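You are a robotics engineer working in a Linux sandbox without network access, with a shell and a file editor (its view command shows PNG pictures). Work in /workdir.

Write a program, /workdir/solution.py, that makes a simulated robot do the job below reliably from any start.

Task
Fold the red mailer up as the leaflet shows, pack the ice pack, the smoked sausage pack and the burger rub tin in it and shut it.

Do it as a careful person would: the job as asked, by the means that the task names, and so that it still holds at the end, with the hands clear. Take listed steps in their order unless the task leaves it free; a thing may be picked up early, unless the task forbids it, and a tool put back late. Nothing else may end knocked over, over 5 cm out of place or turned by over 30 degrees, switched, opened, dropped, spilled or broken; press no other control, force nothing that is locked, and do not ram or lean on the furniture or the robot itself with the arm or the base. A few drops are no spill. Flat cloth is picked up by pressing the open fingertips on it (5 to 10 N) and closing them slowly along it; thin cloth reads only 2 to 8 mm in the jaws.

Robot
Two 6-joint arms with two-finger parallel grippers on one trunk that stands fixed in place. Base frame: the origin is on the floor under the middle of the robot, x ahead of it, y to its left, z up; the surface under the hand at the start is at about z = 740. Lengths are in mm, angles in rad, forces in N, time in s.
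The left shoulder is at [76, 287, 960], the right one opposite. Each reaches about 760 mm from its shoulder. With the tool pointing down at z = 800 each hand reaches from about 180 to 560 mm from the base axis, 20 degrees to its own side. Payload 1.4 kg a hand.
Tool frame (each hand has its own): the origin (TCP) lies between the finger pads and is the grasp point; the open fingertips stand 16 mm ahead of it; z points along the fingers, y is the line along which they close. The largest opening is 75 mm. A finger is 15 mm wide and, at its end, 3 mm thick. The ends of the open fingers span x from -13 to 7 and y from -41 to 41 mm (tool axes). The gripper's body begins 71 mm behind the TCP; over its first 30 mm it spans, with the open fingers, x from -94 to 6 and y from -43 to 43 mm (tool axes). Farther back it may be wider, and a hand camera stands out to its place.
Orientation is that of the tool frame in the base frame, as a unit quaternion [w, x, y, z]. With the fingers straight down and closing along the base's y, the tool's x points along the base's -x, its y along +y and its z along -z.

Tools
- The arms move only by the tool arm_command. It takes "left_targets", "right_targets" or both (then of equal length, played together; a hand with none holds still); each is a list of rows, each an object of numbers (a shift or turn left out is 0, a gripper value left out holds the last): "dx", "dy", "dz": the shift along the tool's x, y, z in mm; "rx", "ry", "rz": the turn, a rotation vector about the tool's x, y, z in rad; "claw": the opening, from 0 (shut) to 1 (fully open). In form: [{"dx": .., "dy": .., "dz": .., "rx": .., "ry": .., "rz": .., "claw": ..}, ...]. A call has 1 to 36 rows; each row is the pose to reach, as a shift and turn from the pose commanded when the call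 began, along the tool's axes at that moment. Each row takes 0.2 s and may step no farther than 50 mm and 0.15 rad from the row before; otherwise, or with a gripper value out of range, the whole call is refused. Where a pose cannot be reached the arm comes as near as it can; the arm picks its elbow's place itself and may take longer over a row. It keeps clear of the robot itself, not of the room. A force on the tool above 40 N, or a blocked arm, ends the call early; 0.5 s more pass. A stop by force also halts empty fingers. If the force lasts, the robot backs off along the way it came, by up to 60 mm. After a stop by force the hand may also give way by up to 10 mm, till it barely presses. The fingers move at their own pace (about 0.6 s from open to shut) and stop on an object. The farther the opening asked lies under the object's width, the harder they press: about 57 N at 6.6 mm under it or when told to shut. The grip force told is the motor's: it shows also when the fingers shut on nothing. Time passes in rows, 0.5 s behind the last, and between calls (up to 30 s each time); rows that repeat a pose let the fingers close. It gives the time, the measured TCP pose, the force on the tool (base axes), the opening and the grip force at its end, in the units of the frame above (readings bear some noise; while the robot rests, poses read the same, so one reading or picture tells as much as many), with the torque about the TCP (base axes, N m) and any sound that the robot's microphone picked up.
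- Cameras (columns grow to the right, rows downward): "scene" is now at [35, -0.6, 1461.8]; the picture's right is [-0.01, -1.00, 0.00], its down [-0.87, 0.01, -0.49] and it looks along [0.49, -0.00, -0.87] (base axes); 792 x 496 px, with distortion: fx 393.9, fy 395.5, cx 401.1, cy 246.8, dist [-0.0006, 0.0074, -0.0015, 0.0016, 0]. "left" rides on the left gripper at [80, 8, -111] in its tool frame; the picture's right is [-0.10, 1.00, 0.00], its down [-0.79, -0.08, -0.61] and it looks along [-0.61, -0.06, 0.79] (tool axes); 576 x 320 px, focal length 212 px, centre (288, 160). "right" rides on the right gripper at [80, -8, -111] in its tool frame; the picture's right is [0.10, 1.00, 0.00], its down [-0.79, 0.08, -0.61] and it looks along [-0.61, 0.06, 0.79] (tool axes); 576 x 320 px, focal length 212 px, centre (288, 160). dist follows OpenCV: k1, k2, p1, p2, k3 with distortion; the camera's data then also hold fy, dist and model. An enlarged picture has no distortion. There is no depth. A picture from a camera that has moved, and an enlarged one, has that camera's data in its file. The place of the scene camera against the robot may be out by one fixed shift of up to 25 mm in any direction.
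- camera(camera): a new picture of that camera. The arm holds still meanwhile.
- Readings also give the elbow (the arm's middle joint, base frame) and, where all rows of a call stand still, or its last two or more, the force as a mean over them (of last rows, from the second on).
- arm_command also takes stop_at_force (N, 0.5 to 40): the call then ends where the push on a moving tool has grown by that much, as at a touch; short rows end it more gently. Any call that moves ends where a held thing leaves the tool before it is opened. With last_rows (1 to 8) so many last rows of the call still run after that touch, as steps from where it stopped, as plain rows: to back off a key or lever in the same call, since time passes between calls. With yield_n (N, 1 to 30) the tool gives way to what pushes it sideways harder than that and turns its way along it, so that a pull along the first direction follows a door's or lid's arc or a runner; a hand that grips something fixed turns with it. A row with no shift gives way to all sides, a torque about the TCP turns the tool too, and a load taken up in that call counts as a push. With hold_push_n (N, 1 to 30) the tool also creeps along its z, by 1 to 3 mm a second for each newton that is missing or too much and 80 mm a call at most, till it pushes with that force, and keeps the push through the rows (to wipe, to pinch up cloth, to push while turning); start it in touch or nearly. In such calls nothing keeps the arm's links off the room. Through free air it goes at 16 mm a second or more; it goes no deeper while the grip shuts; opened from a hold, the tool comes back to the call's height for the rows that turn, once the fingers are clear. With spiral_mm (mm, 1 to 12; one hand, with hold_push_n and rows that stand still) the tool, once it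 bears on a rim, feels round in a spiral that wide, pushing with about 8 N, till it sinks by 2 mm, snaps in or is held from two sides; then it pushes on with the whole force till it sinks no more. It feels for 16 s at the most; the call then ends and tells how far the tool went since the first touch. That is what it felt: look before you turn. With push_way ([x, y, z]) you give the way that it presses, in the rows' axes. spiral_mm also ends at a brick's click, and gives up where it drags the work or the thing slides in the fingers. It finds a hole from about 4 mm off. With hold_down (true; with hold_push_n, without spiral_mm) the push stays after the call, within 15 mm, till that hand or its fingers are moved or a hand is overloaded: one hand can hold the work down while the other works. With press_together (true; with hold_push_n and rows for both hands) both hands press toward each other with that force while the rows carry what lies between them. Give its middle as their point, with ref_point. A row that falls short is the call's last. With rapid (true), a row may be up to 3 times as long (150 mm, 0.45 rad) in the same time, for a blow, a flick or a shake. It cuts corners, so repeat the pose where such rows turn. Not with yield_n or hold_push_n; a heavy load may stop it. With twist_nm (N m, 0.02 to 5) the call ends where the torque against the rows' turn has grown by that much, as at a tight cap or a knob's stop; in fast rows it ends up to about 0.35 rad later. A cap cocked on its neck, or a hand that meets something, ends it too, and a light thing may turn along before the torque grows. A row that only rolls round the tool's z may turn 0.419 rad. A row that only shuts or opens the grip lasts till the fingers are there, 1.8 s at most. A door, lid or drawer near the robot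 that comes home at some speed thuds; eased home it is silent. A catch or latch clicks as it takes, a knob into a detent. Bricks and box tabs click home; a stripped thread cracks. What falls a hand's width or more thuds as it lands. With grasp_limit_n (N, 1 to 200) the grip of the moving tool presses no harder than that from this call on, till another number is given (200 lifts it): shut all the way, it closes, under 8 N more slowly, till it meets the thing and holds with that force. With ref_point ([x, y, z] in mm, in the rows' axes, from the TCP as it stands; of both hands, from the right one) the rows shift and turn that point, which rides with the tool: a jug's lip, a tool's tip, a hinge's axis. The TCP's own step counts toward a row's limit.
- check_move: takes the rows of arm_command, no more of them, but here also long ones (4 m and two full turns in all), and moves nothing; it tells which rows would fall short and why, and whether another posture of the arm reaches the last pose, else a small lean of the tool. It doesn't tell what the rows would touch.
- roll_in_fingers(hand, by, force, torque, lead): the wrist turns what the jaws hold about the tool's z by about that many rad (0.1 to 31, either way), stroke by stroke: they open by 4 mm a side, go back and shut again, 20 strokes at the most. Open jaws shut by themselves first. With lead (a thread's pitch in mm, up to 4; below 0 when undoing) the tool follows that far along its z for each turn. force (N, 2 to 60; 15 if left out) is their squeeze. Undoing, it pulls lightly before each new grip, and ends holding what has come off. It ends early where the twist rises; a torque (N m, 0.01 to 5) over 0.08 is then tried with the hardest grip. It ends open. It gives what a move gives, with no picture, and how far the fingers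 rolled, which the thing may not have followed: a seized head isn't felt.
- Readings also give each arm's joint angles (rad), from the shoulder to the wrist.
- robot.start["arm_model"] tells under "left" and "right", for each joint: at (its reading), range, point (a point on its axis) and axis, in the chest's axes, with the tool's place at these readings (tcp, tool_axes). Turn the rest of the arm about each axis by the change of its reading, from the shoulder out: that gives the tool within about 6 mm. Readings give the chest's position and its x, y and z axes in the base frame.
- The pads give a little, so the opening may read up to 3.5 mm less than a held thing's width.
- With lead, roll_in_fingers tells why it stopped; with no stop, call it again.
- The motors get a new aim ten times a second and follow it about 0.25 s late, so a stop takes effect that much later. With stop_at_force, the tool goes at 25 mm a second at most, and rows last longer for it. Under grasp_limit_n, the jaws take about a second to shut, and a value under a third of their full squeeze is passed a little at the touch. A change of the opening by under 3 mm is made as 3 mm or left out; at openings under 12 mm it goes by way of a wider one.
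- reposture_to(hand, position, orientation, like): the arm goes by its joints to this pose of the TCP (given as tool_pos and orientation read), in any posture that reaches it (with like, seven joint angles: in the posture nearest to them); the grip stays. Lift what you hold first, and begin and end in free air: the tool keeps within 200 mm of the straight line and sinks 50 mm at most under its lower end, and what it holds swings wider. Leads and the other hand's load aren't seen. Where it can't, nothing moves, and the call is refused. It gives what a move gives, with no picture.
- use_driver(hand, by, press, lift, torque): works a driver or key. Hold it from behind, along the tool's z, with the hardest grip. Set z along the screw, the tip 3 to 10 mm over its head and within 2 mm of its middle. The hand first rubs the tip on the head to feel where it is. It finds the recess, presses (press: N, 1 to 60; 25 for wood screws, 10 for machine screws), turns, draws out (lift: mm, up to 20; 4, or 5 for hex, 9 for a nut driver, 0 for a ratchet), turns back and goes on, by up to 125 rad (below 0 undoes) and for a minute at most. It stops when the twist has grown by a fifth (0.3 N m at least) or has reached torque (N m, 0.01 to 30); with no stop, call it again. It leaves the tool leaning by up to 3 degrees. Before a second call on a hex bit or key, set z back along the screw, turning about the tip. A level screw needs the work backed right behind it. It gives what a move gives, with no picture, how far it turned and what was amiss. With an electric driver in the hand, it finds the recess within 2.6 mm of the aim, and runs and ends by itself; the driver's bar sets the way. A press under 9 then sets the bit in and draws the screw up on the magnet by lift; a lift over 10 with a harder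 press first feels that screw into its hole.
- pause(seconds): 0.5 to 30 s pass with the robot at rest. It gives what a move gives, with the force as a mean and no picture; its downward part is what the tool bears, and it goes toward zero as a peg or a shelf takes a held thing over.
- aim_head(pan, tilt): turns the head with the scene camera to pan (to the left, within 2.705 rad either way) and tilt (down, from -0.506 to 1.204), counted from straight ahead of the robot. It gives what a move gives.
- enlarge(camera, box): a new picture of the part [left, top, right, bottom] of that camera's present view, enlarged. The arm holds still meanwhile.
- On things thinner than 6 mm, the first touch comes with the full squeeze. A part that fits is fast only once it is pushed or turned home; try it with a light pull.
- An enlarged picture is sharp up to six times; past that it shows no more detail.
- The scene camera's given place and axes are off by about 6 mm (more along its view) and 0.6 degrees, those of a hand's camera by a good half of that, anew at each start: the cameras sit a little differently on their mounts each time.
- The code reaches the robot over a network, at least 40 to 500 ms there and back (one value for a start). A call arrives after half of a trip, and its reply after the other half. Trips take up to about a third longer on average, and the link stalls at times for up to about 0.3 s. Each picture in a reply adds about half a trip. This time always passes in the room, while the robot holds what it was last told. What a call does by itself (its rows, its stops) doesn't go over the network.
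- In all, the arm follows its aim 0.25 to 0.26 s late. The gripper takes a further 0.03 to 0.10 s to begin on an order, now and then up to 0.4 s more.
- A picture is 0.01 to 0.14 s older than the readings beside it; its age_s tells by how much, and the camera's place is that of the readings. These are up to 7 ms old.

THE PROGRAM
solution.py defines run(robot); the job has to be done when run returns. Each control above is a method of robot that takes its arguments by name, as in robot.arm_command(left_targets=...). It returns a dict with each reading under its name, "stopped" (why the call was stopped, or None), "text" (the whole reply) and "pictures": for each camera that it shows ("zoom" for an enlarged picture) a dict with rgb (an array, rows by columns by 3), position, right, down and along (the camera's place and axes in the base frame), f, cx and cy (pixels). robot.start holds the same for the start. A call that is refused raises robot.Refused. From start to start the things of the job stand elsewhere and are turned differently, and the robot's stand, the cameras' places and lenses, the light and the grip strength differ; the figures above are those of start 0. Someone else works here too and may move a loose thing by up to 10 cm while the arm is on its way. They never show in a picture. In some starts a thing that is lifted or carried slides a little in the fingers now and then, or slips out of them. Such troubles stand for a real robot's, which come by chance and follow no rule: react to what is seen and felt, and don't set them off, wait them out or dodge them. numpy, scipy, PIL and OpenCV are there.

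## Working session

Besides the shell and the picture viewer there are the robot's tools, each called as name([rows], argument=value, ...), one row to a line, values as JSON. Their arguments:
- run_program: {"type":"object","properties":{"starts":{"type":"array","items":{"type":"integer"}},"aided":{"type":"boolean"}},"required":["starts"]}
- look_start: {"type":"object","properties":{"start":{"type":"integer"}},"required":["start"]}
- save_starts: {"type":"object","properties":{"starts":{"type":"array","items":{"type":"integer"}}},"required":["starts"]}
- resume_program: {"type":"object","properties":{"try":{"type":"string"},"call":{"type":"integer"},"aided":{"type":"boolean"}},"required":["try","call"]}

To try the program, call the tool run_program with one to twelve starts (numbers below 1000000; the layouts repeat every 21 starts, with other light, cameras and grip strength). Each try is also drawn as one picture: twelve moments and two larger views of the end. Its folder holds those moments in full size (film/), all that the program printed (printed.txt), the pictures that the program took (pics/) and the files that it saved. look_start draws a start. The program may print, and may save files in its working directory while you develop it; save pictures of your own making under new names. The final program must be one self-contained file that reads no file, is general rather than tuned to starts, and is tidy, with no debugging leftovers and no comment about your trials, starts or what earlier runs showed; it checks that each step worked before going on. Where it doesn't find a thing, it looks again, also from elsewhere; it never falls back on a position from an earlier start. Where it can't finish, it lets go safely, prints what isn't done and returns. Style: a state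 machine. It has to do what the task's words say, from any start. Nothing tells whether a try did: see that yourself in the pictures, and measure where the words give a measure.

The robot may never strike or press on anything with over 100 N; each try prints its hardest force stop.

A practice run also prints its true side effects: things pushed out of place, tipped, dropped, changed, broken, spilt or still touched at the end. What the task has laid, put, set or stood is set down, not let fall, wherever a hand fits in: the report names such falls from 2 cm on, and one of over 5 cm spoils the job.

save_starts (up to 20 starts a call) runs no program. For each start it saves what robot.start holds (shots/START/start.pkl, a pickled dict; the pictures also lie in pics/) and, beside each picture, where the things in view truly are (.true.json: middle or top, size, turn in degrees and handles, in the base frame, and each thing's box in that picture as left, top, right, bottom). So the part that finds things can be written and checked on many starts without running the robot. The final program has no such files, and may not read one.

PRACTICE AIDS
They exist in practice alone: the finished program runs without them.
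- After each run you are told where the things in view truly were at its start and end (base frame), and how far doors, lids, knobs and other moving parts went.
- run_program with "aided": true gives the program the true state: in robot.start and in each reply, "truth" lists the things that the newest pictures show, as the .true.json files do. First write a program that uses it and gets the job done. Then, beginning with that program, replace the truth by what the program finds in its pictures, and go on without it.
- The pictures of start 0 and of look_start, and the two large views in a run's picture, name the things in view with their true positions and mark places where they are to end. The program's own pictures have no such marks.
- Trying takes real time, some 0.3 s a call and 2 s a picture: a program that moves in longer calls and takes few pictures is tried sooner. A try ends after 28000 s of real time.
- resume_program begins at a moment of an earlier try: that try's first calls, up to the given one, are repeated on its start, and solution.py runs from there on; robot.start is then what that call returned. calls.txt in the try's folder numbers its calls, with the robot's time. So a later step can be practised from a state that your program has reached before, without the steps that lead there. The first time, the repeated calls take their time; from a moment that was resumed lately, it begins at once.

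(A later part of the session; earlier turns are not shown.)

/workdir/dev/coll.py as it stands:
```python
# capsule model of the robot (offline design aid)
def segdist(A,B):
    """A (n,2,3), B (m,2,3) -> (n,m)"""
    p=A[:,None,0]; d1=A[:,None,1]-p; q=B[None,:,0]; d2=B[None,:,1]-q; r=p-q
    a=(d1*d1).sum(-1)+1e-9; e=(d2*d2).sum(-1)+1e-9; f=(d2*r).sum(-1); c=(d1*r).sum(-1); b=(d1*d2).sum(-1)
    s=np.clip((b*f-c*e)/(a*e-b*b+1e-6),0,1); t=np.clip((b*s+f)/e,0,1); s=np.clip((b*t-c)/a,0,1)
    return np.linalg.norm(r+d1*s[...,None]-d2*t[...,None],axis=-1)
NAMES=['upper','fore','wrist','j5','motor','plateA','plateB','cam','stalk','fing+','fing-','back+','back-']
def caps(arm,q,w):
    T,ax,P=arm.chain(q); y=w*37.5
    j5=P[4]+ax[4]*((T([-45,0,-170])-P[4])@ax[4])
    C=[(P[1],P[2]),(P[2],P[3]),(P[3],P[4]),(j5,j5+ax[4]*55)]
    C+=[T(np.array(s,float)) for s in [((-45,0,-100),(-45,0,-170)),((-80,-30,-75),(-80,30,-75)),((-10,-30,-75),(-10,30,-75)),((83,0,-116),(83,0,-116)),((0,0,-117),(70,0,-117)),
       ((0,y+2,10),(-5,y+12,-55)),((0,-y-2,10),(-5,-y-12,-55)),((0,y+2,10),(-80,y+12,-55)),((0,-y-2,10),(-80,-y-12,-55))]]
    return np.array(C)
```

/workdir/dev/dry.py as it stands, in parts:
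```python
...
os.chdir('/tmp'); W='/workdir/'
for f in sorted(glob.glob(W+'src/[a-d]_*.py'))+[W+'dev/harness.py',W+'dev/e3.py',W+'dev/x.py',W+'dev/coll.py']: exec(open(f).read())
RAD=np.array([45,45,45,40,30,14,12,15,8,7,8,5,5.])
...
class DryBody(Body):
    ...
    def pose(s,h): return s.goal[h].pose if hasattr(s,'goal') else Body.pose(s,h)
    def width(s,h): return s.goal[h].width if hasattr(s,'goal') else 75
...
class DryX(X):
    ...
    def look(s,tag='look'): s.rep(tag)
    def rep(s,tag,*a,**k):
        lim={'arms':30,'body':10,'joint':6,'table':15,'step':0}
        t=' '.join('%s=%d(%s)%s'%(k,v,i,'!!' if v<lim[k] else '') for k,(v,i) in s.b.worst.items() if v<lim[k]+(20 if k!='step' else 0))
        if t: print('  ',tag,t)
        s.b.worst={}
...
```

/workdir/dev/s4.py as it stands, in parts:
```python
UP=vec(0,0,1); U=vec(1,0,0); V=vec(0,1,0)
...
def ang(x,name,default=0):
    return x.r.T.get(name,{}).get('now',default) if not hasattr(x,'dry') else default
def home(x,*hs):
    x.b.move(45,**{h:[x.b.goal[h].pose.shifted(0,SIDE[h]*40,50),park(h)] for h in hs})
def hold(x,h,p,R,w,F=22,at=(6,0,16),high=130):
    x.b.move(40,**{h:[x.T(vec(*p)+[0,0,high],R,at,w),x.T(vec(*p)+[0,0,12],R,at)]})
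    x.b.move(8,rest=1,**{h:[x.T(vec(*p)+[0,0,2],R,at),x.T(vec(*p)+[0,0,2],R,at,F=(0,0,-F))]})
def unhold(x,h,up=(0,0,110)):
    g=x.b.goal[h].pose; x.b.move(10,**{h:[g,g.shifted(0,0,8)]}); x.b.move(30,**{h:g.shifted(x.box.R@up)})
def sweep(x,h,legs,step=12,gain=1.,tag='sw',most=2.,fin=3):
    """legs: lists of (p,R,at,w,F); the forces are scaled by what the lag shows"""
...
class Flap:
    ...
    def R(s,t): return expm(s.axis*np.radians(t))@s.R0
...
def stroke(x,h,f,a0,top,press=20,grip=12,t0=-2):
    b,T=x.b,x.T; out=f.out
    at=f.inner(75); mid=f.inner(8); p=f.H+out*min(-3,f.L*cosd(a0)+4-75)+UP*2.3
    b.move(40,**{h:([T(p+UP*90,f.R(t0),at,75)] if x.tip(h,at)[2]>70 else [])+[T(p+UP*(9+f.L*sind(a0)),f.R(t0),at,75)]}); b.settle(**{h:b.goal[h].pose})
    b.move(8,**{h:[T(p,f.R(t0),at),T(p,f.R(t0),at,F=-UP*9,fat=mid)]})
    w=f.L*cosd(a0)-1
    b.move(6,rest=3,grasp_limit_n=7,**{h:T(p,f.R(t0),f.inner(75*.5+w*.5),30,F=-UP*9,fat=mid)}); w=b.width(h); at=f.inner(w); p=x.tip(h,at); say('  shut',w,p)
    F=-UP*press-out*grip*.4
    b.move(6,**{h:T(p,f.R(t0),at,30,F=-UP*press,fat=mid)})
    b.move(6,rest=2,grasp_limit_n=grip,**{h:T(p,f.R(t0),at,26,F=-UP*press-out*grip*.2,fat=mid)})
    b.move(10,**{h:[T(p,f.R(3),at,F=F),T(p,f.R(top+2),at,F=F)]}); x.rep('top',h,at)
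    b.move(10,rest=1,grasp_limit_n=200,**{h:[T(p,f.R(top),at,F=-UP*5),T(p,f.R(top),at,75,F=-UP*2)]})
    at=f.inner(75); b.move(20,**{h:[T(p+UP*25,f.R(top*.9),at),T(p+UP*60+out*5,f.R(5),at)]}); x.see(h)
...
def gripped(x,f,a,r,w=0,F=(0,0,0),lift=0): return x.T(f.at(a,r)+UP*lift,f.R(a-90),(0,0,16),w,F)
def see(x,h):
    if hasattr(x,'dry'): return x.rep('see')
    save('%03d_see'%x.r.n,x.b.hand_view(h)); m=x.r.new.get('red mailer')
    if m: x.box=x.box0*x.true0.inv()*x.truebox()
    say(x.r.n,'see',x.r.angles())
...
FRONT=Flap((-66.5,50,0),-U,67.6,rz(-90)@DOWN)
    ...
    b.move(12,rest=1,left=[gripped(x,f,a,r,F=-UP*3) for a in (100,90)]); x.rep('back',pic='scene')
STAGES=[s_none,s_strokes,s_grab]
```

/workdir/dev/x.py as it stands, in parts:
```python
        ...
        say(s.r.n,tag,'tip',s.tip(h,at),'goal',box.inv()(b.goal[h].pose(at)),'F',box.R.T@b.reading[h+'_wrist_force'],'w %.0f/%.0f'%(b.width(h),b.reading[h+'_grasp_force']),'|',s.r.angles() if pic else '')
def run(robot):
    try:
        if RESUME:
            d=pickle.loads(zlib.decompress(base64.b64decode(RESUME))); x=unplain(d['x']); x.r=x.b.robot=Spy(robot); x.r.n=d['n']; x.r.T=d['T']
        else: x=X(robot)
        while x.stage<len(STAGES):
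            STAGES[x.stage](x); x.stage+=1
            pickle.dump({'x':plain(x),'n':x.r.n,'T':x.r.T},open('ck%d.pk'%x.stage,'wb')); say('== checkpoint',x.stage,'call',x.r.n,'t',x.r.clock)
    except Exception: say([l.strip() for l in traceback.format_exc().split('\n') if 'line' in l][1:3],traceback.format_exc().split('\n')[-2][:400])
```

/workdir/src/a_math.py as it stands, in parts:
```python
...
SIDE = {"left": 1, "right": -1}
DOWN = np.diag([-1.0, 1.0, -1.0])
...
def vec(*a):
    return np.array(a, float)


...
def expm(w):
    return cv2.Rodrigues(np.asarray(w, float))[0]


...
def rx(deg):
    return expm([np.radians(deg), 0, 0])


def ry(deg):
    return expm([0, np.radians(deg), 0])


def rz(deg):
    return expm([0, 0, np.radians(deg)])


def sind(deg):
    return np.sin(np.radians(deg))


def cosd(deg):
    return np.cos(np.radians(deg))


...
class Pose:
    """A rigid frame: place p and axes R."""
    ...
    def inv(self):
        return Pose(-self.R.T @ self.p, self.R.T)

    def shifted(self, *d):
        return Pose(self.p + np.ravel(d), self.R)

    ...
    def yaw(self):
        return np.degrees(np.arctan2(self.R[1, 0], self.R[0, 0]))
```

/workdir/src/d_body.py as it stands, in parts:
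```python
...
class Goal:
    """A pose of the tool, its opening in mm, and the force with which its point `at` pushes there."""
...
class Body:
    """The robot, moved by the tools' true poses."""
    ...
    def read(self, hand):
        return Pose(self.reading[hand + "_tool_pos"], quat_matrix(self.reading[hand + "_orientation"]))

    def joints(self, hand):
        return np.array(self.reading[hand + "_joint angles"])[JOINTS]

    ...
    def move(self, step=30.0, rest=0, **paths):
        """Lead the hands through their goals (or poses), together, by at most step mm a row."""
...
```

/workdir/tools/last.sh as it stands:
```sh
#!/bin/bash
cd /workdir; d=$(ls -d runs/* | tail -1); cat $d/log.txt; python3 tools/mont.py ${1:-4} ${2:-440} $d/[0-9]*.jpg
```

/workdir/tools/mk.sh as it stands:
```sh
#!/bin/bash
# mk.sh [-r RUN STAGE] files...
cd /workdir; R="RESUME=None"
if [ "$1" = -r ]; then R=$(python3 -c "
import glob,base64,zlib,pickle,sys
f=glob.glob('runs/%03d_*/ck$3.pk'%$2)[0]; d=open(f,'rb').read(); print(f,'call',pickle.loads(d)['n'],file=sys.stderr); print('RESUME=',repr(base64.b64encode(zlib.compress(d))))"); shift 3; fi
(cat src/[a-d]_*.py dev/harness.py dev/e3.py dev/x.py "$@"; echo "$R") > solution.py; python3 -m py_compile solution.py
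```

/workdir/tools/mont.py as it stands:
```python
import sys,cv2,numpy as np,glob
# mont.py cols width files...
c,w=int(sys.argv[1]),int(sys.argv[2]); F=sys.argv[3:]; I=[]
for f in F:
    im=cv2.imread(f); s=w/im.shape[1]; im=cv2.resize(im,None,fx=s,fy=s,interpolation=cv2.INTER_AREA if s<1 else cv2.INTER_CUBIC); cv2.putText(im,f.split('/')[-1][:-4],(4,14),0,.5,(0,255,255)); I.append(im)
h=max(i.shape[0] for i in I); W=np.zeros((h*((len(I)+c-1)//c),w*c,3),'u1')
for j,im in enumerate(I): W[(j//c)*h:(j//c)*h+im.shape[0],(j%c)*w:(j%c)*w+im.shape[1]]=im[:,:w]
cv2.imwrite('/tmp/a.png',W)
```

resume_program(try="runs/027_start5", call=38, aided=true)

```text
start 5: the program ran to its end; ended at 113 s after 65 calls; force stops 0; side effects: order box front is still touched; picture: runs/032_start5/film.png
truly, at the start (base frame, mm): red mailer middle [392.0, 21.0, 741.0], turned -81.0 degrees; ice pack middle [523.0, -243.0, 749.0], turned 84.0 degrees; red mailer inside top [396.0, 22.0, 743.0], turned -81.0 degrees; smoked sausage pack middle [309.0, 390.0, 749.0], turned 0.0 degrees; burger rub tin middle [394.0, -354.0, 749.0], turned -58.0 degrees; red mailer right front ear middle [317.0, -128.0, 741.0], turned to -0.0 degrees (shut 90.0, open 0.0); red mailer right wall top middle [422.0, -156.0, 741.0], turned to 0.0 degrees (shut 90.0, open 0.0); red mailer right inner wall middle [428.0, -192.0, 741.0], turned to 0.0 degrees (shut 90.0, open 0.0); red mailer right outer wall middle [416.0, -119.0, 741.0], turned to 0.0 degrees (shut 90.0, open 0.0); red mailer left front ear middle [272.0, 138.0, 741.0], turned to -0.0 degrees (shut 90.0, open 0.0); red mailer left outer wall middle [369.0, 162.0, 741.0], turned to 0.0 degrees (shut 90.0,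 open 0.0); red mailer left wall top middle [363.0, 199.0, 741.0], turned to 0.0 degrees (shut 90.0, open 0.0); red mailer right back ear middle [513.0, -96.0, 741.0], turned to 0.0 degrees (shut 90.0, open 0.0); red mailer front wall middle [293.0, 5.0, 741.0], turned to 0.0 degrees (shut 90.0, open 0.0); red mailer left inner wall middle [357.0, 235.0, 741.0], turned to 0.0 degrees (shut 90.0, open 0.0); red mailer left back ear middle [468.0, 171.0, 741.0], turned to 0.0 degrees (shut 90.0, open 0.0)
truly, at the end (base frame, mm): red mailer middle [428.0, 31.0, 742.0], turned -89.0 degrees; ice pack middle [526.0, -244.0, 749.0], turned 83.0 degrees; red mailer inside top [432.0, 31.0, 743.0], turned -89.0 degrees; smoked sausage pack middle [309.0, 390.0, 749.0], turned 0.0 degrees; burger rub tin middle [394.0, -354.0, 749.0], turned -58.0 degrees; red mailer front wall middle [360.0, 29.0, 775.0], turned to 88.3 degrees (shut 90.0, open 0.0); red mailer left front ear middle [358.0, 164.0, 774.0], turned to 0.2 degrees (shut 90.0, open 0.0); red mailer left outer wall middle [425.0, 173.0, 742.0], turned to 0.0 degrees (shut 90.0, open 0.0); red mailer left wall top middle [425.0, 210.0, 742.0], turned to 0.0 degrees (shut 90.0, open 0.0); red mailer back wall middle [528.0, 32.0, 742.0], turned to -0.0 degrees (shut 90.0, open 0.0); red mailer right front ear middle [362.0, -105.0, 774.0], turned to 0.1 degrees (shut 90.0, open 0.0); red mailer left inner wall middle [424.0, 247.0, 742.0], turned to 0.0 degrees (shut 90.0, open 0.0); red mailer left back ear middle [525.0, 167.0, 742.0], turned to 0.1 degrees (shut 90.0, open 0.0); red mailer right outer wall middle [430.0, -112.0, 742.0], turned to 0.0 degrees (shut 90.0, open 0.0); red mailer right wall top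 middle [431.0, -149.0, 742.0], turned to 0.0 degrees (shut 90.0, open 0.0); red mailer right back ear middle [529.0, -103.0, 742.0], turned to 0.1 degrees (shut 90.0, open 0.0)
truly, parts that move: red mailer right front ear turns from 90 (shut) to 0 (open) degrees: -0 at the start, -0 to 0.1 on the way, 0.1 at the end; red mailer right wall top turns from 90 (shut) to 0 (open) degrees: 0 at the start, 0 to 0 on the way, 0 at the end; red mailer right inner wall turns from 90 (shut) to 0 (open) degrees: 0 at the start, 0 to 0 on the way, 0 at the end; red mailer right outer wall turns from 90 (shut) to 0 (open) degrees: 0 at the start, 0 to 0.2 on the way, 0 at the end; red mailer left front ear turns from 90 (shut) to 0 (open) degrees: -0 at the start, -0 to 0.3 on the way, 0.2 at the end; red mailer left outer wall turns from 90 (shut) to 0 (open) degrees: 0 at the start, 0 to 0.8 on the way, 0 at the end; red mailer left wall top turns from 90 (shut) to 0 (open) degrees: 0 at the start, 0 to 0 on the way, 0 at the end; red mailer right back ear turns from 90 (shut) to 0 (open) degrees: 0 at the start, 0 to 0.1 on the way, 0.1 at the end
```

```bash
cd /workdir; tools/last.sh 4 440
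```

```text
  shut 67.4 [-67.1  50.6   1.8]
55 top tip [-63.9  48.7  -0.2] goal [-67.1  50.6   1.8] F [-7.1  1.6 19.4] w 64/7 | Fwall=39 box [376.0, 23.0, 741.0] 2 tilt 0
60 see Fwall=11 box [411.0, 26.0, 742.0] 1 tilt 0
  shut 64.6 [-66.1  49.1   1.7]
75 top tip [-62.3  46.7  -0.3] goal [-66.1  49.1   1.7] F [-8.4  3.  19.9] w 63/11 | Fwall=50 box [412.0, 26.0, 742.0] 1 tilt 0
  STOP 77 stopped in row 4 (left hand): the held thing left the tool; the commanded pose is now the measured one
80 see Fwall=30 box [420.0, 27.0, 742.0] 1 tilt 0
== checkpoint 2 call 80 t 90.9
91 in tip [-121.3   48.5   28.5] goal [-124.9   50.    35.3] F [-2.4  0.6  0. ] w 43/0 | Fwall=30 box [421.0, 27.0, 742.0] 1 tilt 0
94 jam tip [-117.2   48.3   29.9] goal [-124.9   50.    35.3] F [-2.9  1.6  3.6] w 31/4 | Fwall=34 box [426.0, 27.0, 741.0] 2 tilt 0
97 grab tip [-73.   40.3  37.6] goal [-76.5  43.8  44.6] F [-1.6  1.1  2.2] w 2/29 | Bwall=2 Fwall=70 box [423.0, 25.0, 744.0] 2 tilt 2
100 turn tip [-46.7  44.6  31.4] goal [-48.8  50.   41.1] F [-2.6  0.7  2.5] w 2/29 | Fwall=111 box [426.0, 28.0, 741.0] 0 tilt 0
103 back tip [-60.1  45.5  34.4] goal [-66.5  50.   44.9] F [ 2.  -0.8  0.7] w 2/29 | Fwall=88 box [428.0, 31.0, 742.0] 1 tilt 0
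== checkpoint 3 call 103 t 112.5
```

View /tmp/a.png

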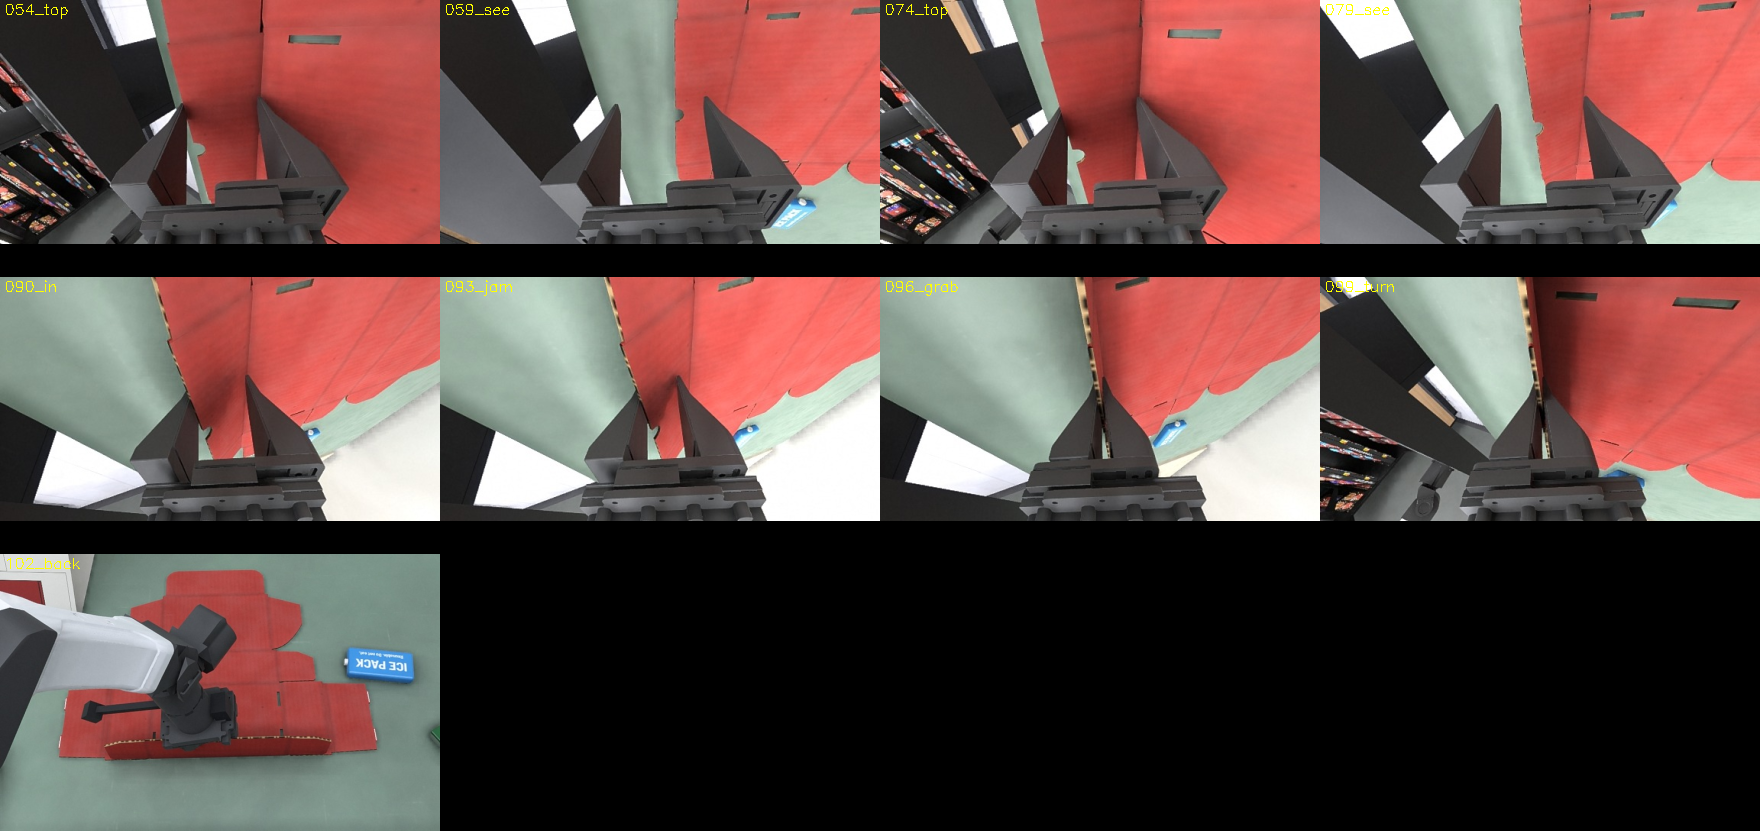

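```bash
cd /workdir
python3 - <<'E'
s=open('dev/s4.py').read()
s=s.replace("b.move(10,rest=1,grasp_limit_n=200,**{h:[T(p,f.R(top),at,F=-UP*5),T(p,f.R(top),at,75,F=-UP*2)]})","b.move(10,rest=2,**{h:[T(p,f.R(top+2),at,75,F=F),T(p,f.R(top),at,75,F=-UP*3)]})")
s=s.replace("STAGES=[s_none,s_strokes,s_grab]","""def about(x,f,pose,turn):
    H=x.box(f.H+UP*1.3); R=expm(x.box.R@f.axis*np.radians(turn)); return Pose(H+R@(pose.p-H),R@pose.R)
def holdA(x,h,F=28): hold(x,h,(-10,SIDE[h]*35,0),ry(-38)@DOWN,75,F,high=95)
def holdB(x,h,F=25): s=SIDE[h]; hold(x,h,(-3,s*45,0),rx(-s*33)@rz(-s*90)@DOWN,55,F,high=95)
WORK=Pose([378,10,740],rz(0))
def s_back(x):
    b,T=x.b,x.T; f=FRONT
    for k in range(2):
        x.look(); G=x.box.inv()*b.pose('left') if k==0 else G
        g=WORK*G if k==0 else WORK*x.box.inv()*b.goal['left'].pose
        b.move(15,rest=1,left=g.shifted(0,0,1-k))
        if hasattr(x,'dry'): x.box=WORK
    x.look(); g=b.goal['left'].pose
    b.move(12,left=Goal(about(x,f,g,-24),0,-UP*2)); x.rep('pitch',pic='scene')
    at=(6,0,16); Ra=lambda a: rx(78-.2*a)@DOWN; s=105
    P=lambda a,v=-75,f=2.4: ([66.5+s*cosd(a)+3*sind(a),v,s*sind(a)-8*cosd(a)],Ra(a),at,0,(-f*sind(a),0,f*cosd(a)))
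    b.move(40,right=[T([165,-230,110],Ra(0),at,0),T([165,-190,35],Ra(0),at,0)]); x.rep('pre','right',at)
    b.move(20,right=[T([165,-75,32],Ra(0),at,0),T(*P(28,f=.3))]); x.rep('under','right',at)
    g=about(x,f,g,-18); b.move(12,left=g); b.move(15,rest=2,left=Goal(g,30)); b.move(30,left=g.shifted(-g.R[:,2]*60)); x.look('open')
    holdA(x,'left'); x.rep('held',pic='scene')
    sweep(x,'right',[[P(a) for a in (35,50,65)],[P(a) for a in (80,95)],[P(111)]],15,tag='back'); x.rep('a110','right',at,'scene')
    b.move(15,right=[T(*P(90,f=0)),T(*P(78,-100,0)),T(*P(75,-200,0))]); x.look()
def ears(x,h):
    b,T=x.b,x.T; s=SIDE[h]; r=42; z=33
    for e in (1,-1):
        at=(6 if e>0 else 0,0,16)
        Ra=lambda a: rz(s*.4*a)@rx(-s*54)@DOWN if e>0 else rx(-s*(12+.2*a))@rz(s*(50-.3*a))@DOWN
        way=lambda a: vec(-e*sind(a),s*cosd(a),0); nrm=lambda a: vec(-e*cosd(a),-s*sind(a),0)
        P=lambda a,f=1.8,g=0: (vec(e*66.5,s*105,z)+r*way(a)-((2 if e>0 else 7)+g)*nrm(a),Ra(a),at,0,f*nrm(a))
        p=P(0,0,14); b.move(40,**{h:[T(p[0]+([0,s*55,45] if e>0 else [0,s*10,50]),*p[1:]),T(*p)]})
        sweep(x,h,[[P(a) for a in (10,30,50,70,90)],[P(113)]],15,tag='ear'); x.rep('ear',h,at)
        p=P(80,0,8); b.move(25,**{h:[T(*p),T(p[0]+[0,s*75,55],*p[1:])]})
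    x.rep('ears',h,at)
def s_ears1(x):
    ears(x,'right'); home(x,'right'); unhold(x,'left',(-40,10,110)); home(x,'left'); x.look()
def s_ears2(x):
    holdB(x,'right'); ears(x,'left'); home(x,'left'); x.look()
STAGES=[s_none,s_strokes,s_grab,s_back,s_ears1,s_ears2]""")
open('dev/s4.py','w').write(s)
s=open('dev/x.py').read()
s=s.replace("def run(robot):\n","""QLOG=[]
_send=Body.send
def send(s,rows,o):
    before={h:s.joints(h) for h in rows}; r=_send(s,rows,o)
    for h,p in rows.items(): QLOG.append((h,np.array([q for _,q,_ in p]),before[h],s.joints(h),p[-1][2].wrench,s.reading[h+'_wrist_force'],s.reading[h+'_torque'],s.width(h),s.reading[h+'_grasp_force']))
    pickle.dump(QLOG,open('qlog.pk','wb')); return r
Body.send=send
def run(robot):
""")
open('dev/x.py','w').write(s)
E
python3 dev/dry.py "378 10 0" dev/s4.py -s 2 9; tools/mk.sh -r 32 3 dev/q5.py dev/s4.py
```

```text
box 378 10 0
   in joint=11(l4) body=28(lplateA)
  FAIL s_back the right arm is too short ['e "<string>", line 60, in move', 'le "<string>", line 86, in aim']
   rows 62 calls 10runs/032_start5/ck3.pk call 103
```

```bash
cd /workdir; sed -i 's/Ra=lambda a: rx(78-.2\*a)@DOWN; s=105/Ra=lambda a: rz(-32*np.clip((88-a)\/55,0,1))@rx(74-.15*a)@DOWN; s=100/; s/T(\[165,-230,110\]/T([120,-230,110]/; s/T(\[165,-190,35\]/T([120,-190,35]/' dev/s4.py; python3 dev/dry.py "378 10 0" dev/s4.py -s 2 9
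```

```text
box 378 10 0
   in joint=11(l4) body=28(lplateA)
   pre joint=7(r4) table=0(rj5)!!
   under table=-7(rj5)!!
   held body=0(lcam)!!
   a110 table=30(rj5)
   look joint=25(r5)
   look joint=8(r4) body=0(lcam)!!
   ear joint=8(l4)
   look joint=8(l4)
   rows 316 calls 44
```

```bash
cd /workdir; sed -i 's/rx(74-.15\*a)/rx(64-.03*a)/; s/WORK=Pose(\[378/WORK=Pose([386/; s/def holdA(x,h,F=28): hold(x,h,(-10,SIDE\[h\]\*35,0),ry(-38)/def holdA(x,h,F=24): hold(x,h,(-8,SIDE[h]*35,0),ry(-36)/' dev/s4.py; python3 dev/dry.py "378 10 0" dev/s4.py -s 2 9;  tools/mk.sh -r 32 3 dev/q5.py dev/s4.py
```

```text
box 378 10 0
   in joint=11(l4) body=28(lplateA)
   pre joint=8(r4) table=33(rplateA)
   under table=28(rj5)
   held body=1(lcam)!!
   look joint=8(r4) body=10(lcam)
   ear joint=8(l4)
   look joint=8(l4)
   rows 314 calls 44runs/032_start5/ck3.pk call 103
```

resume_program(try="runs/032_start5", call=103, aided=true)

```text
start 5: the program ran to its end; ended at 221 s after 92 calls; force stops 0; side effects: order box is still touched; picture: runs/033_start5/film.png
truly, at the start (base frame, mm): red mailer middle [392.0, 21.0, 741.0], turned -81.0 degrees; ice pack middle [523.0, -243.0, 749.0], turned 84.0 degrees; red mailer inside top [396.0, 22.0, 743.0], turned -81.0 degrees; smoked sausage pack middle [309.0, 390.0, 749.0], turned 0.0 degrees; burger rub tin middle [394.0, -354.0, 749.0], turned -58.0 degrees; red mailer right front ear middle [317.0, -128.0, 741.0], turned to -0.0 degrees (shut 90.0, open 0.0); red mailer right wall top middle [422.0, -156.0, 741.0], turned to 0.0 degrees (shut 90.0, open 0.0); red mailer right inner wall middle [428.0, -192.0, 741.0], turned to 0.0 degrees (shut 90.0, open 0.0); red mailer right outer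 wall middle [416.0, -119.0, 741.0], turned to 0.0 degrees (shut 90.0, open 0.0); red mailer left front ear middle [272.0, 138.0, 741.0], turned to -0.0 degrees (shut 90.0, open 0.0); red mailer left outer wall middle [369.0, 162.0, 741.0], turned to 0.0 degrees (shut 90.0, open 0.0); red mailer left wall top middle [363.0, 199.0, 741.0], turned to 0.0 degrees (shut 90.0, open 0.0); red mailer right back ear middle [513.0, -96.0, 741.0], turned to 0.0 degrees (shut 90.0, open 0.0); red mailer front wall middle [293.0, 5.0, 741.0], turned to 0.0 degrees (shut 90.0, open 0.0); red mailer left inner wall middle [357.0, 235.0, 741.0], turned to 0.0 degrees (shut 90.0, open 0.0); red mailer left back ear middle [468.0, 171.0, 741.0], turned to 0.0 degrees (shut 90.0, open 0.0)
truly, at the end (base frame, mm): red mailer middle [393.0, 19.0, 741.0], turned -91.0 degrees; ice pack middle [526.0, -244.0, 749.0], turned 83.0 degrees; red mailer inside top [397.0, 19.0, 743.0], turned -91.0 degrees; smoked sausage pack middle [309.0, 390.0, 749.0], turned 0.0 degrees; burger rub tin middle [394.0, -354.0, 749.0], turned -58.0 degrees; red mailer right outer wall middle [392.0, -124.0, 741.0], turned to 0.0 degrees (shut 90.0, open 0.0); red mailer front wall middle [307.0, 20.0, 769.0], turned to 54.3 degrees (shut 90.0, open 0.0); red mailer right front ear middle [306.0, -115.0, 768.0], turned to -0.8 degrees (shut 90.0, open 0.0); red mailer back wall middle [494.0, 18.0, 741.0], turned to 0.0 degrees (shut 90.0, open 0.0); red mailer right wall top middle [391.0, -161.0, 742.0], turned to 0.0 degrees (shut 90.0, open 0.0); red mailer right back ear middle [491.0, -117.0, 742.0], turned to 0.1 degrees (shut 90.0, open 0.0); red mailer right inner wall middle [391.0, -198.0,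 742.0], turned to 0.0 degrees (shut 90.0, open 0.0); red mailer left outer wall middle [395.0, 161.0, 742.0], turned to 0.3 degrees (shut 90.0, open 0.0); red mailer lid middle [593.0, 16.0, 741.0], turned to -0.0 degrees (shut 90.0, open 0.0); red mailer left front ear middle [309.0, 155.0, 768.0], turned to -1.5 degrees (shut 90.0, open 0.0); red mailer right lid wing middle [592.0, -106.0, 742.0], turned to 0.0 degrees (shut 90.0, open 0.0)
truly, parts that move: red mailer right front ear turns from 90 (shut) to 0 (open) degrees: -0 at the start, -0.8 to 0.1 on the way, -0.8 at the end; red mailer right wall top turns from 90 (shut) to 0 (open) degrees: 0 at the start, 0 to 0 on the way, 0 at the end; red mailer right inner wall turns from 90 (shut) to 0 (open) degrees: 0 at the start, 0 to 0 on the way, 0 at the end; red mailer right outer wall turns from 90 (shut) to 0 (open) degrees: 0 at the start, 0 to 0.2 on the way, 0 at the end; red mailer left front ear turns from 90 (shut) to 0 (open) degrees: -0 at the start, -2.3 to 0.3 on the way, -1.5 at the end; red mailer left outer wall turns from 90 (shut) to 0 (open) degrees: 0 at the start, 0 to 0.8 on the way, 0.3 at the end; red mailer left wall top turns from 90 (shut) to 0 (open) degrees: 0 at the start, 0 to 0 on the way, -0 at the end; red mailer right back ear turns from 90 (shut) to 0 (open) degrees: 0 at the start, 0 to 0.1 on the way, 0.1 at the end
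```

```bash
cd /workdir; tools/last.sh 5 360
```

```text
104 look | Fwall=88 box [428.0, 31.0, 742.0] 1 tilt 0
107 look | Fwall=84 box [409.0, 24.0, 742.0] -1 tilt 0
110 look | Fwall=84 box [388.0, 22.0, 742.0] -2 tilt 0
113 pitch tip [-83.3  39.9  28.6] goal [-100.4   44.8   23.5] F [-1.   1.1  8.4] w 2/28 | Fwall=59 box [389.0, 21.0, 742.0] -1 tilt 0
116 pre tip [ 124.1 -193.4   40.2] goal [ 120. -190.   35.] F [-3.8  0.   3.2] w 0/43 | Fwall=59 box [389.0, 21.0, 742.0] -1 tilt 0
119 under tip [156.3 -78.7  39.7] goal [156.2 -75.   39.9] F [ 0.5 -0.2 -0.9] w 0/43 | Fwall=59 box [390.0, 21.0, 742.0] -1 tilt 0
126 open | Fwall=58 box [390.0, 20.0, 742.0] -1 tilt 0
131 held tip [-2.9 38.9 -2.6] goal [-3.1 35.   5.5] F [-2.9  3.9 27.2] w 75/0 | Fwall=58 box [391.0, 20.0, 741.0] -1 tilt 0
    back tip [101.  -74.9  89.1] goal [111.5 -75.   87.2] lag -10.2 f 2.4 soft 4.2 F [ 2.8  0.7 -1.9]
    back tip [ 59.3 -77.8  97.6] goal [ 60.8 -75.  100.3] lag -1.7 f 1.0 soft 4.8 F [ 1.7  0.6 -1.1]
    back tip [ 31.4 -78.7  96.4] goal [ 33.5 -75.   96.2] lag -1.9 f 1.0 soft 5.1 F [ 3.5  0.1 -1.7]
138 a110 tip [ 31.4 -78.7  96.4] goal [ 33.5 -75.   96.2] F [ 3.5  0.1 -1.7] w 0/43 | Fwall=58 box [391.0, 19.0, 741.0] -1 tilt 0
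141 look | Fwall=58 box [391.0, 19.0, 741.0] -1 tilt 0
== checkpoint 4 call 141 t 153.2
    ear tip [  22.4 -103.4   36.9] goal [  24.5 -107.    33. ] lag -3.6 f 1.8 soft 2.8 F [ 1.1 -0.1 -4.1]
    ear tip [ 29.6 -91.1  38.7] goal [ 27.1 -90.4  33. ] lag -0.3 f 0.8 soft 3.1 F [ 1.  -0.3 -0.6]
148 ear tip [ 29.6 -91.1  38.7] goal [ 27.1 -90.4  33. ] F [ 1.  -0.3 -0.6] w 0/43 | Fwall=58 box [391.0, 19.0, 741.0] -1 tilt 0
    ear tip [ -22.8 -110.1   38. ] goal [ -24.5 -112.    33. ] lag -1.9 f 1.8 soft 3.6 F [-3.7 -2.3  0.6]
    ear tip [-26.7 -93.8  37.4] goal [-25.1 -95.   33. ] lag -1.7 f 1.4 soft 3.7 F [-1.8 -0.7  0.1]
157 ear tip [-26.7 -93.8  37.4] goal [-25.1 -95.   33. ] F [-1.8 -0.7  0.1] w 0/43 | Fwall=57 box [391.0, 19.0, 741.0] -1 tilt 0
160 ears tip [ -30.  -204.8   85.6] goal [ -27.7 -202.1   88. ] F [ 4.7  0.5 -0.7] w 0/43 | Fwall=57 box [391.0, 19.0, 741.0] -1 tilt 0
169 look |  box [393.0, 19.0, 741.0] -1 tilt 0
== checkpoint 5 call 169 t 186.2
    ear tip [24.2 99.5 26.1] goal [ 24.5 107.   33. ] lag -7.5 f 1.8 soft 2.6 F [ 2.2 -0.7 -1.8]
    ear tip [32.3 87.2 28. ] goal [27.1 90.4 33. ] lag -5.0 f 0.7 soft 2.3 F [ 0.7  1.  -2.7]
180 ear tip [32.3 87.2 28. ] goal [27.1 90.4 33. ] F [ 0.7  1.  -2.7] w 0/33 | Fwall=57 box [393.0, 19.0, 741.0] -1 tilt 0
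    ear tip [-21.4 103.6  29.2] goal [-24.5 112.   33. ] lag -8.4 f 1.8 soft 3.4 F [-1.7 -0.4  0.4]
    ear tip [-23.5  91.3  27.3] goal [-25.1  95.   33. ] lag -2.9 f 0.7 soft 3.9 F [-0.3  0.3  1.2]
189 ear tip [-23.5  91.3  27.3] goal [-25.1  95.   33. ] F [-0.3  0.3  1.2] w 0/32 | Fwall=54 LFear=-1 box [393.0, 19.0, 741.0] -1 tilt 0
192 ears tip [-27.3 198.5  76.6] goal [-27.7 202.1  88. ] F [-5.3 -2.9 -0.9] w 0/32 | Fwall=54 LFear=-1 box [393.0, 19.0, 741.0] -1 tilt 0
195 look | Fwall=54 LFear=-1 box [393.0, 19.0, 741.0] -1 tilt 0
== checkpoint 6 call 195 t 220.6
```

View /tmp/a.png

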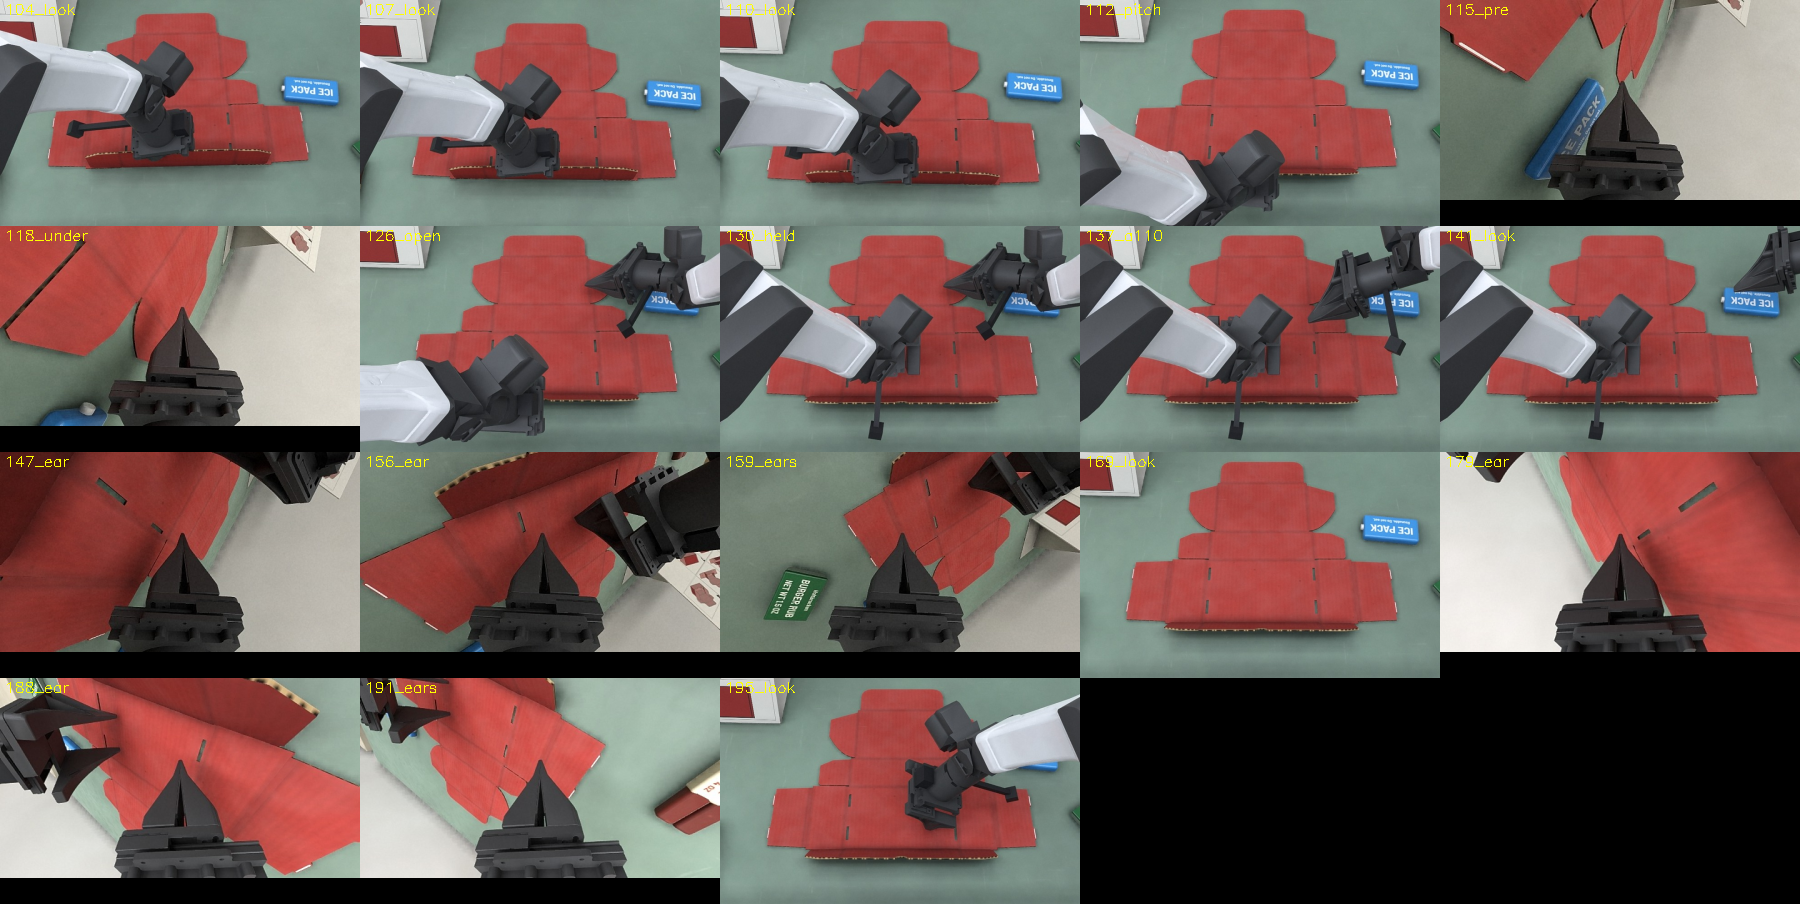

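```bash
cd /workdir; cat > dev/e13.py <<'E'
def s_spring(x):
    b=x.b; f=Flap((-66.5,50,0),-U,67.6,rx(-15)@rz(-90)@DOWN); r=42
    x.see('left'); a=88
    def free(a):
        b.move(12,rest=2,left=gripped(x,f,a,r,60)); b.move(25,left=gripped(x,f,a,r+50,60)); x.see('left')
    free(80); b.robot.pause(seconds=20); x.see('left')
    for top,wait in ((111,0),(111,15),(122,0),(135,0),(70,0),(111,0)):
        a=max(70,ang(x,'front wall',70))
        b.move(25,left=gripped(x,f,a,r+35,50)); b.move(15,left=gripped(x,f,a,r,50)); b.move(15,rest=2,grasp_limit_n=30,left=gripped(x,f,a,r,0))
        b.move(12,rest=1,left=[gripped(x,f,c,r,F=-UP*4) for c in np.linspace(a,top+2,5)]); x.rep('top')
        if wait: b.robot.pause(seconds=wait)
        c=max(70,top-22); b.move(12,left=gripped(x,f,c,r,F=-UP*3)); free(c)
STAGES=[s_none,s_strokes,s_grab,s_spring]
E
python3 dev/dry.py "428 31 0" dev/s4.py dev/e13.py -s 3 9;  tools/mk.sh -r 32 3 dev/q5.py dev/s4.py dev/e13.py
```

```text
box 428 31 0
   see joint=9(l4)
   top joint=22(l4)
   top joint=22(l4)
   top joint=3(l4)!!
   see joint=14(l4)
  FAIL s_spring the left arm is too short ['e "<string>", line 60, in move', 'le "<string>", line 86, in aim']
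   rows 144 calls 28runs/032_start5/ck3.pk call 103
```

```bash
cd /workdir; sed -i 's/    x.see(.left.); a=88/    x.see("left"); x.box=Pose([375,50,740],rz(0)); b.move(15,rest=2,left=gripped(x,f,90,r-3)); x.see("left")/; s/(135,0)/(130,0)/' dev/e13.py; python3 dev/dry.py "428 31 0" dev/s4.py dev/e13.py -s 3 9;  tools/mk.sh -r 32 3 dev/q5.py dev/s4.py dev/e13.py
```

```text
box 428 31 0
   see joint=9(l4)
   top joint=18(l4)
   top joint=6(l4)
   see joint=15(l4)
   rows 213 calls 46runs/032_start5/ck3.pk call 103
```

resume_program(try="runs/032_start5", call=103, aided=true)

```text
start 5: the program ran to its end; ended at 219 s after 67 calls; force stops 0; side effects: order box front is still touched; picture: runs/034_start5/film.png
truly, at the start (base frame, mm): red mailer middle [392.0, 21.0, 741.0], turned -81.0 degrees; ice pack middle [523.0, -243.0, 749.0], turned 84.0 degrees; red mailer inside top [396.0, 22.0, 743.0], turned -81.0 degrees; smoked sausage pack middle [309.0, 390.0, 749.0], turned 0.0 degrees; burger rub tin middle [394.0, -354.0, 749.0], turned -58.0 degrees; red mailer right front ear middle [317.0, -128.0, 741.0], turned to -0.0 degrees (shut 90.0, open 0.0); red mailer right wall top middle [422.0, -156.0, 741.0], turned to 0.0 degrees (shut 90.0, open 0.0); red mailer right inner wall middle [428.0, -192.0, 741.0], turned to 0.0 degrees (shut 90.0, open 0.0); red mailer right outer wall middle [416.0, -119.0, 741.0], turned to 0.0 degrees (shut 90.0, open 0.0); red mailer left front ear middle [272.0, 138.0, 741.0], turned to -0.0 degrees (shut 90.0, open 0.0); red mailer left outer wall middle [369.0, 162.0, 741.0], turned to 0.0 degrees (shut 90.0, open 0.0); red mailer left wall top middle [363.0, 199.0, 741.0], turned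 to 0.0 degrees (shut 90.0, open 0.0); red mailer right back ear middle [513.0, -96.0, 741.0], turned to 0.0 degrees (shut 90.0, open 0.0); red mailer front wall middle [293.0, 5.0, 741.0], turned to 0.0 degrees (shut 90.0, open 0.0); red mailer left inner wall middle [357.0, 235.0, 741.0], turned to 0.0 degrees (shut 90.0, open 0.0); red mailer left back ear middle [468.0, 171.0, 741.0], turned to 0.0 degrees (shut 90.0, open 0.0)
truly, at the end (base frame, mm): red mailer middle [425.0, 65.0, 742.0], turned -92.0 degrees; ice pack middle [526.0, -244.0, 749.0], turned 83.0 degrees; red mailer inside top [429.0, 65.0, 743.0], turned -92.0 degrees; smoked sausage pack middle [309.0, 390.0, 749.0], turned 0.0 degrees; burger rub tin middle [394.0, -354.0, 749.0], turned -58.0 degrees; red mailer front wall middle [346.0, 67.0, 773.0], turned to 68.6 degrees (shut 90.0, open 0.0); red mailer left front ear middle [350.0, 202.0, 773.0], turned to 0.2 degrees (shut 90.0, open 0.0); red mailer left outer wall middle [429.0, 208.0, 742.0], turned to 0.2 degrees (shut 90.0, open 0.0); red mailer left wall top middle [430.0, 245.0, 742.0], turned to -0.0 degrees (shut 90.0, open 0.0); red mailer right front ear middle [342.0, -67.0, 773.0], turned to 0.1 degrees (shut 90.0, open 0.0); red mailer left inner wall middle [431.0, 282.0, 742.0], turned to -0.0 degrees (shut 90.0, open 0.0); red mailer back wall middle [525.0, 62.0, 742.0], turned to 0.1 degrees (shut 90.0, open 0.0); red mailer left back ear middle [528.0, 197.0, 742.0], turned to 0.3 degrees (shut 90.0, open 0.0); red mailer right outer wall middle [420.0, -77.0, 742.0], turned to 0.0 degrees (shut 90.0, open 0.0); red mailer right wall top middle [419.0, -115.0, 742.0], turned to -0.0 degrees (shut 90.0, open 0.0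); red mailer right back ear middle [520.0, -73.0, 742.0], turned to 0.1 degrees (shut 90.0, open 0.0)
truly, parts that move: red mailer right front ear turns from 90 (shut) to 0 (open) degrees: -0 at the start, -0 to 0.1 on the way, 0.1 at the end; red mailer right wall top turns from 90 (shut) to 0 (open) degrees: 0 at the start, 0 to 0 on the way, -0 at the end; red mailer right inner wall turns from 90 (shut) to 0 (open) degrees: 0 at the start, 0 to 0 on the way, 0 at the end; red mailer right outer wall turns from 90 (shut) to 0 (open) degrees: 0 at the start, 0 to 0 on the way, 0 at the end; red mailer left front ear turns from 90 (shut) to 0 (open) degrees: -0 at the start, -0 to 0.2 on the way, 0.2 at the end; red mailer left outer wall turns from 90 (shut) to 0 (open) degrees: 0 at the start, 0 to 0.3 on the way, 0.2 at the end; red mailer left wall top turns from 90 (shut) to 0 (open) degrees: 0 at the start, 0 to 0 on the way, -0 at the end; red mailer right back ear turns from 90 (shut) to 0 (open) degrees: 0 at the start, 0 to 0.1 on the way, 0.1 at the end
```

```bash
cd /workdir; tools/last.sh 5 360
```

```text
104 see Fwall=88 box [428.0, 31.0, 742.0] 1 tilt 0
107 see Fwall=86 box [391.0, 65.0, 742.0] -1 tilt 0
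112 see Fwall=58 box [395.0, 66.0, 742.0] -2 tilt 0
114 see Fwall=58 box [395.0, 66.0, 742.0] -2 tilt 0
123 top tip [-45.6  46.   36.1] goal [-50.1  50.   40. ] F [-5.   1.7  4. ] w 3/29 | Fwall=110 box [402.0, 66.0, 741.0] -2 tilt 0
130 see Fwall=61 box [404.0, 67.0, 742.0] -2 tilt 0
139 top tip [-47.6  46.9  33.2] goal [-50.1  50.   40. ] F [-5.9  3.3  5.6] w 2/29 | Fwall=111 box [410.0, 65.0, 741.0] -2 tilt 0
147 see Fwall=65 box [412.0, 65.0, 742.0] -2 tilt 0
156 top tip [-40.6  46.   30.4] goal [-43.   50.   36.1] F [ 0.  -0.4  3.3] w 2/30 | Fwall=122 box [418.0, 64.0, 741.0] -2 tilt 0
163 see Fwall=69 box [423.0, 65.0, 742.0] -2 tilt 0
['File "solution.py", line 726, in s_spring', 'File "solution.py", line 439, in move'] <run_path>.OutOfReach: left hand would fall short: row 13, 14 (row 13: joint 4 at its end (1 is at the shoulder); short by 9.0 mm and 0.087 rad; no clear posture reaches the last pose from here; it does with the tool turned by [0.052, -0.244, 0.052] rad about the base axes)
```

```bash
cd /workdir
cat > dev/e13.py <<'E'
def s_spring(x):
    b=x.b; f=Flap((-66.5,50,0),-U,67.6,rx(-15)@rz(-90)@DOWN); r=42
    def place():
        x.box=Pose([360,50,740],rz(5)); b.move(15,rest=2,left=gripped(x,f,80,r-3)); x.see("left")
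    def free(a):
        b.move(12,rest=2,left=gripped(x,f,a,r,60)); b.move(25,left=gripped(x,f,a,r+50,60)); x.see('left')
    x.see('left')
    for k,(top,wait,n) in enumerate(((111,0,6),(111,1,1),(111,2,1))):
        if k:
            a=max(70,ang(x,'front wall',70))
            b.move(25,left=gripped(x,f,a,r+35,50)); b.move(15,left=gripped(x,f,a,r,50)); b.move(15,rest=2,grasp_limit_n=30,left=gripped(x,f,a,r,0))
        place()
        b.move(12,rest=1,left=[gripped(x,f,c,r,F=-UP*4) for c in [80,90,100,top+2]+[90,75,90,top+2]*(n-1)]); x.rep('top')
        for i in range(wait): b.robot.pause(seconds=30)
        b.move(12,left=gripped(x,f,80,r,F=-UP*3)); free(80)
def s_flat(x):
    b,T=x.b,x.T; f=Flap((-66.5,60,0),-U,67.6,DOWN)
    b.move(30,left=b.goal['left'].pose.shifted(-10,60,20))
    hold(x,'right',(45,-35,0),rx(33)@rz(90)@DOWN,75,28,high=95)
    at=(6,0,16); R=rx(-35)@rz(-90)@DOWN; nrm=lambda a: vec(sind(a),0,cosd(a))
    P=lambda a,g=0,k=1: (f.at(a,52)-nrm(a)*(4+g),R,at,0,nrm(a)*k*(1+a/30))
    b.move(30,left=[T(P(55,12)[0]+UP*50,R,at,0),T(*P(55,12,0))])
    for top in (135,150,165,176):
        sweep(x,'left',[[P(a) for a in (80,95,110,122)],[P(a) for a in np.linspace(122,top,4)[1:]]],15,fin=2); x.rep('top')
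        b.move(15,left=[T(*P(a,0,k)) for a,k in ((top-15,.6),(110,.3),(90,0),(65,0))]); x.see('left')
STAGES=[s_none,s_strokes,s_grab,s_spring,s_flat]
E
python3 dev/dry.py "428 31 0" dev/s4.py dev/e13.py -s 3 9;  tools/mk.sh -r 32 3 dev/q5.py dev/s4.py dev/e13.py
```

```text
box 428 31 0
   see joint=9(l4)
   top joint=9(r4)
   rows 284 calls 40runs/032_start5/ck3.pk call 103
```

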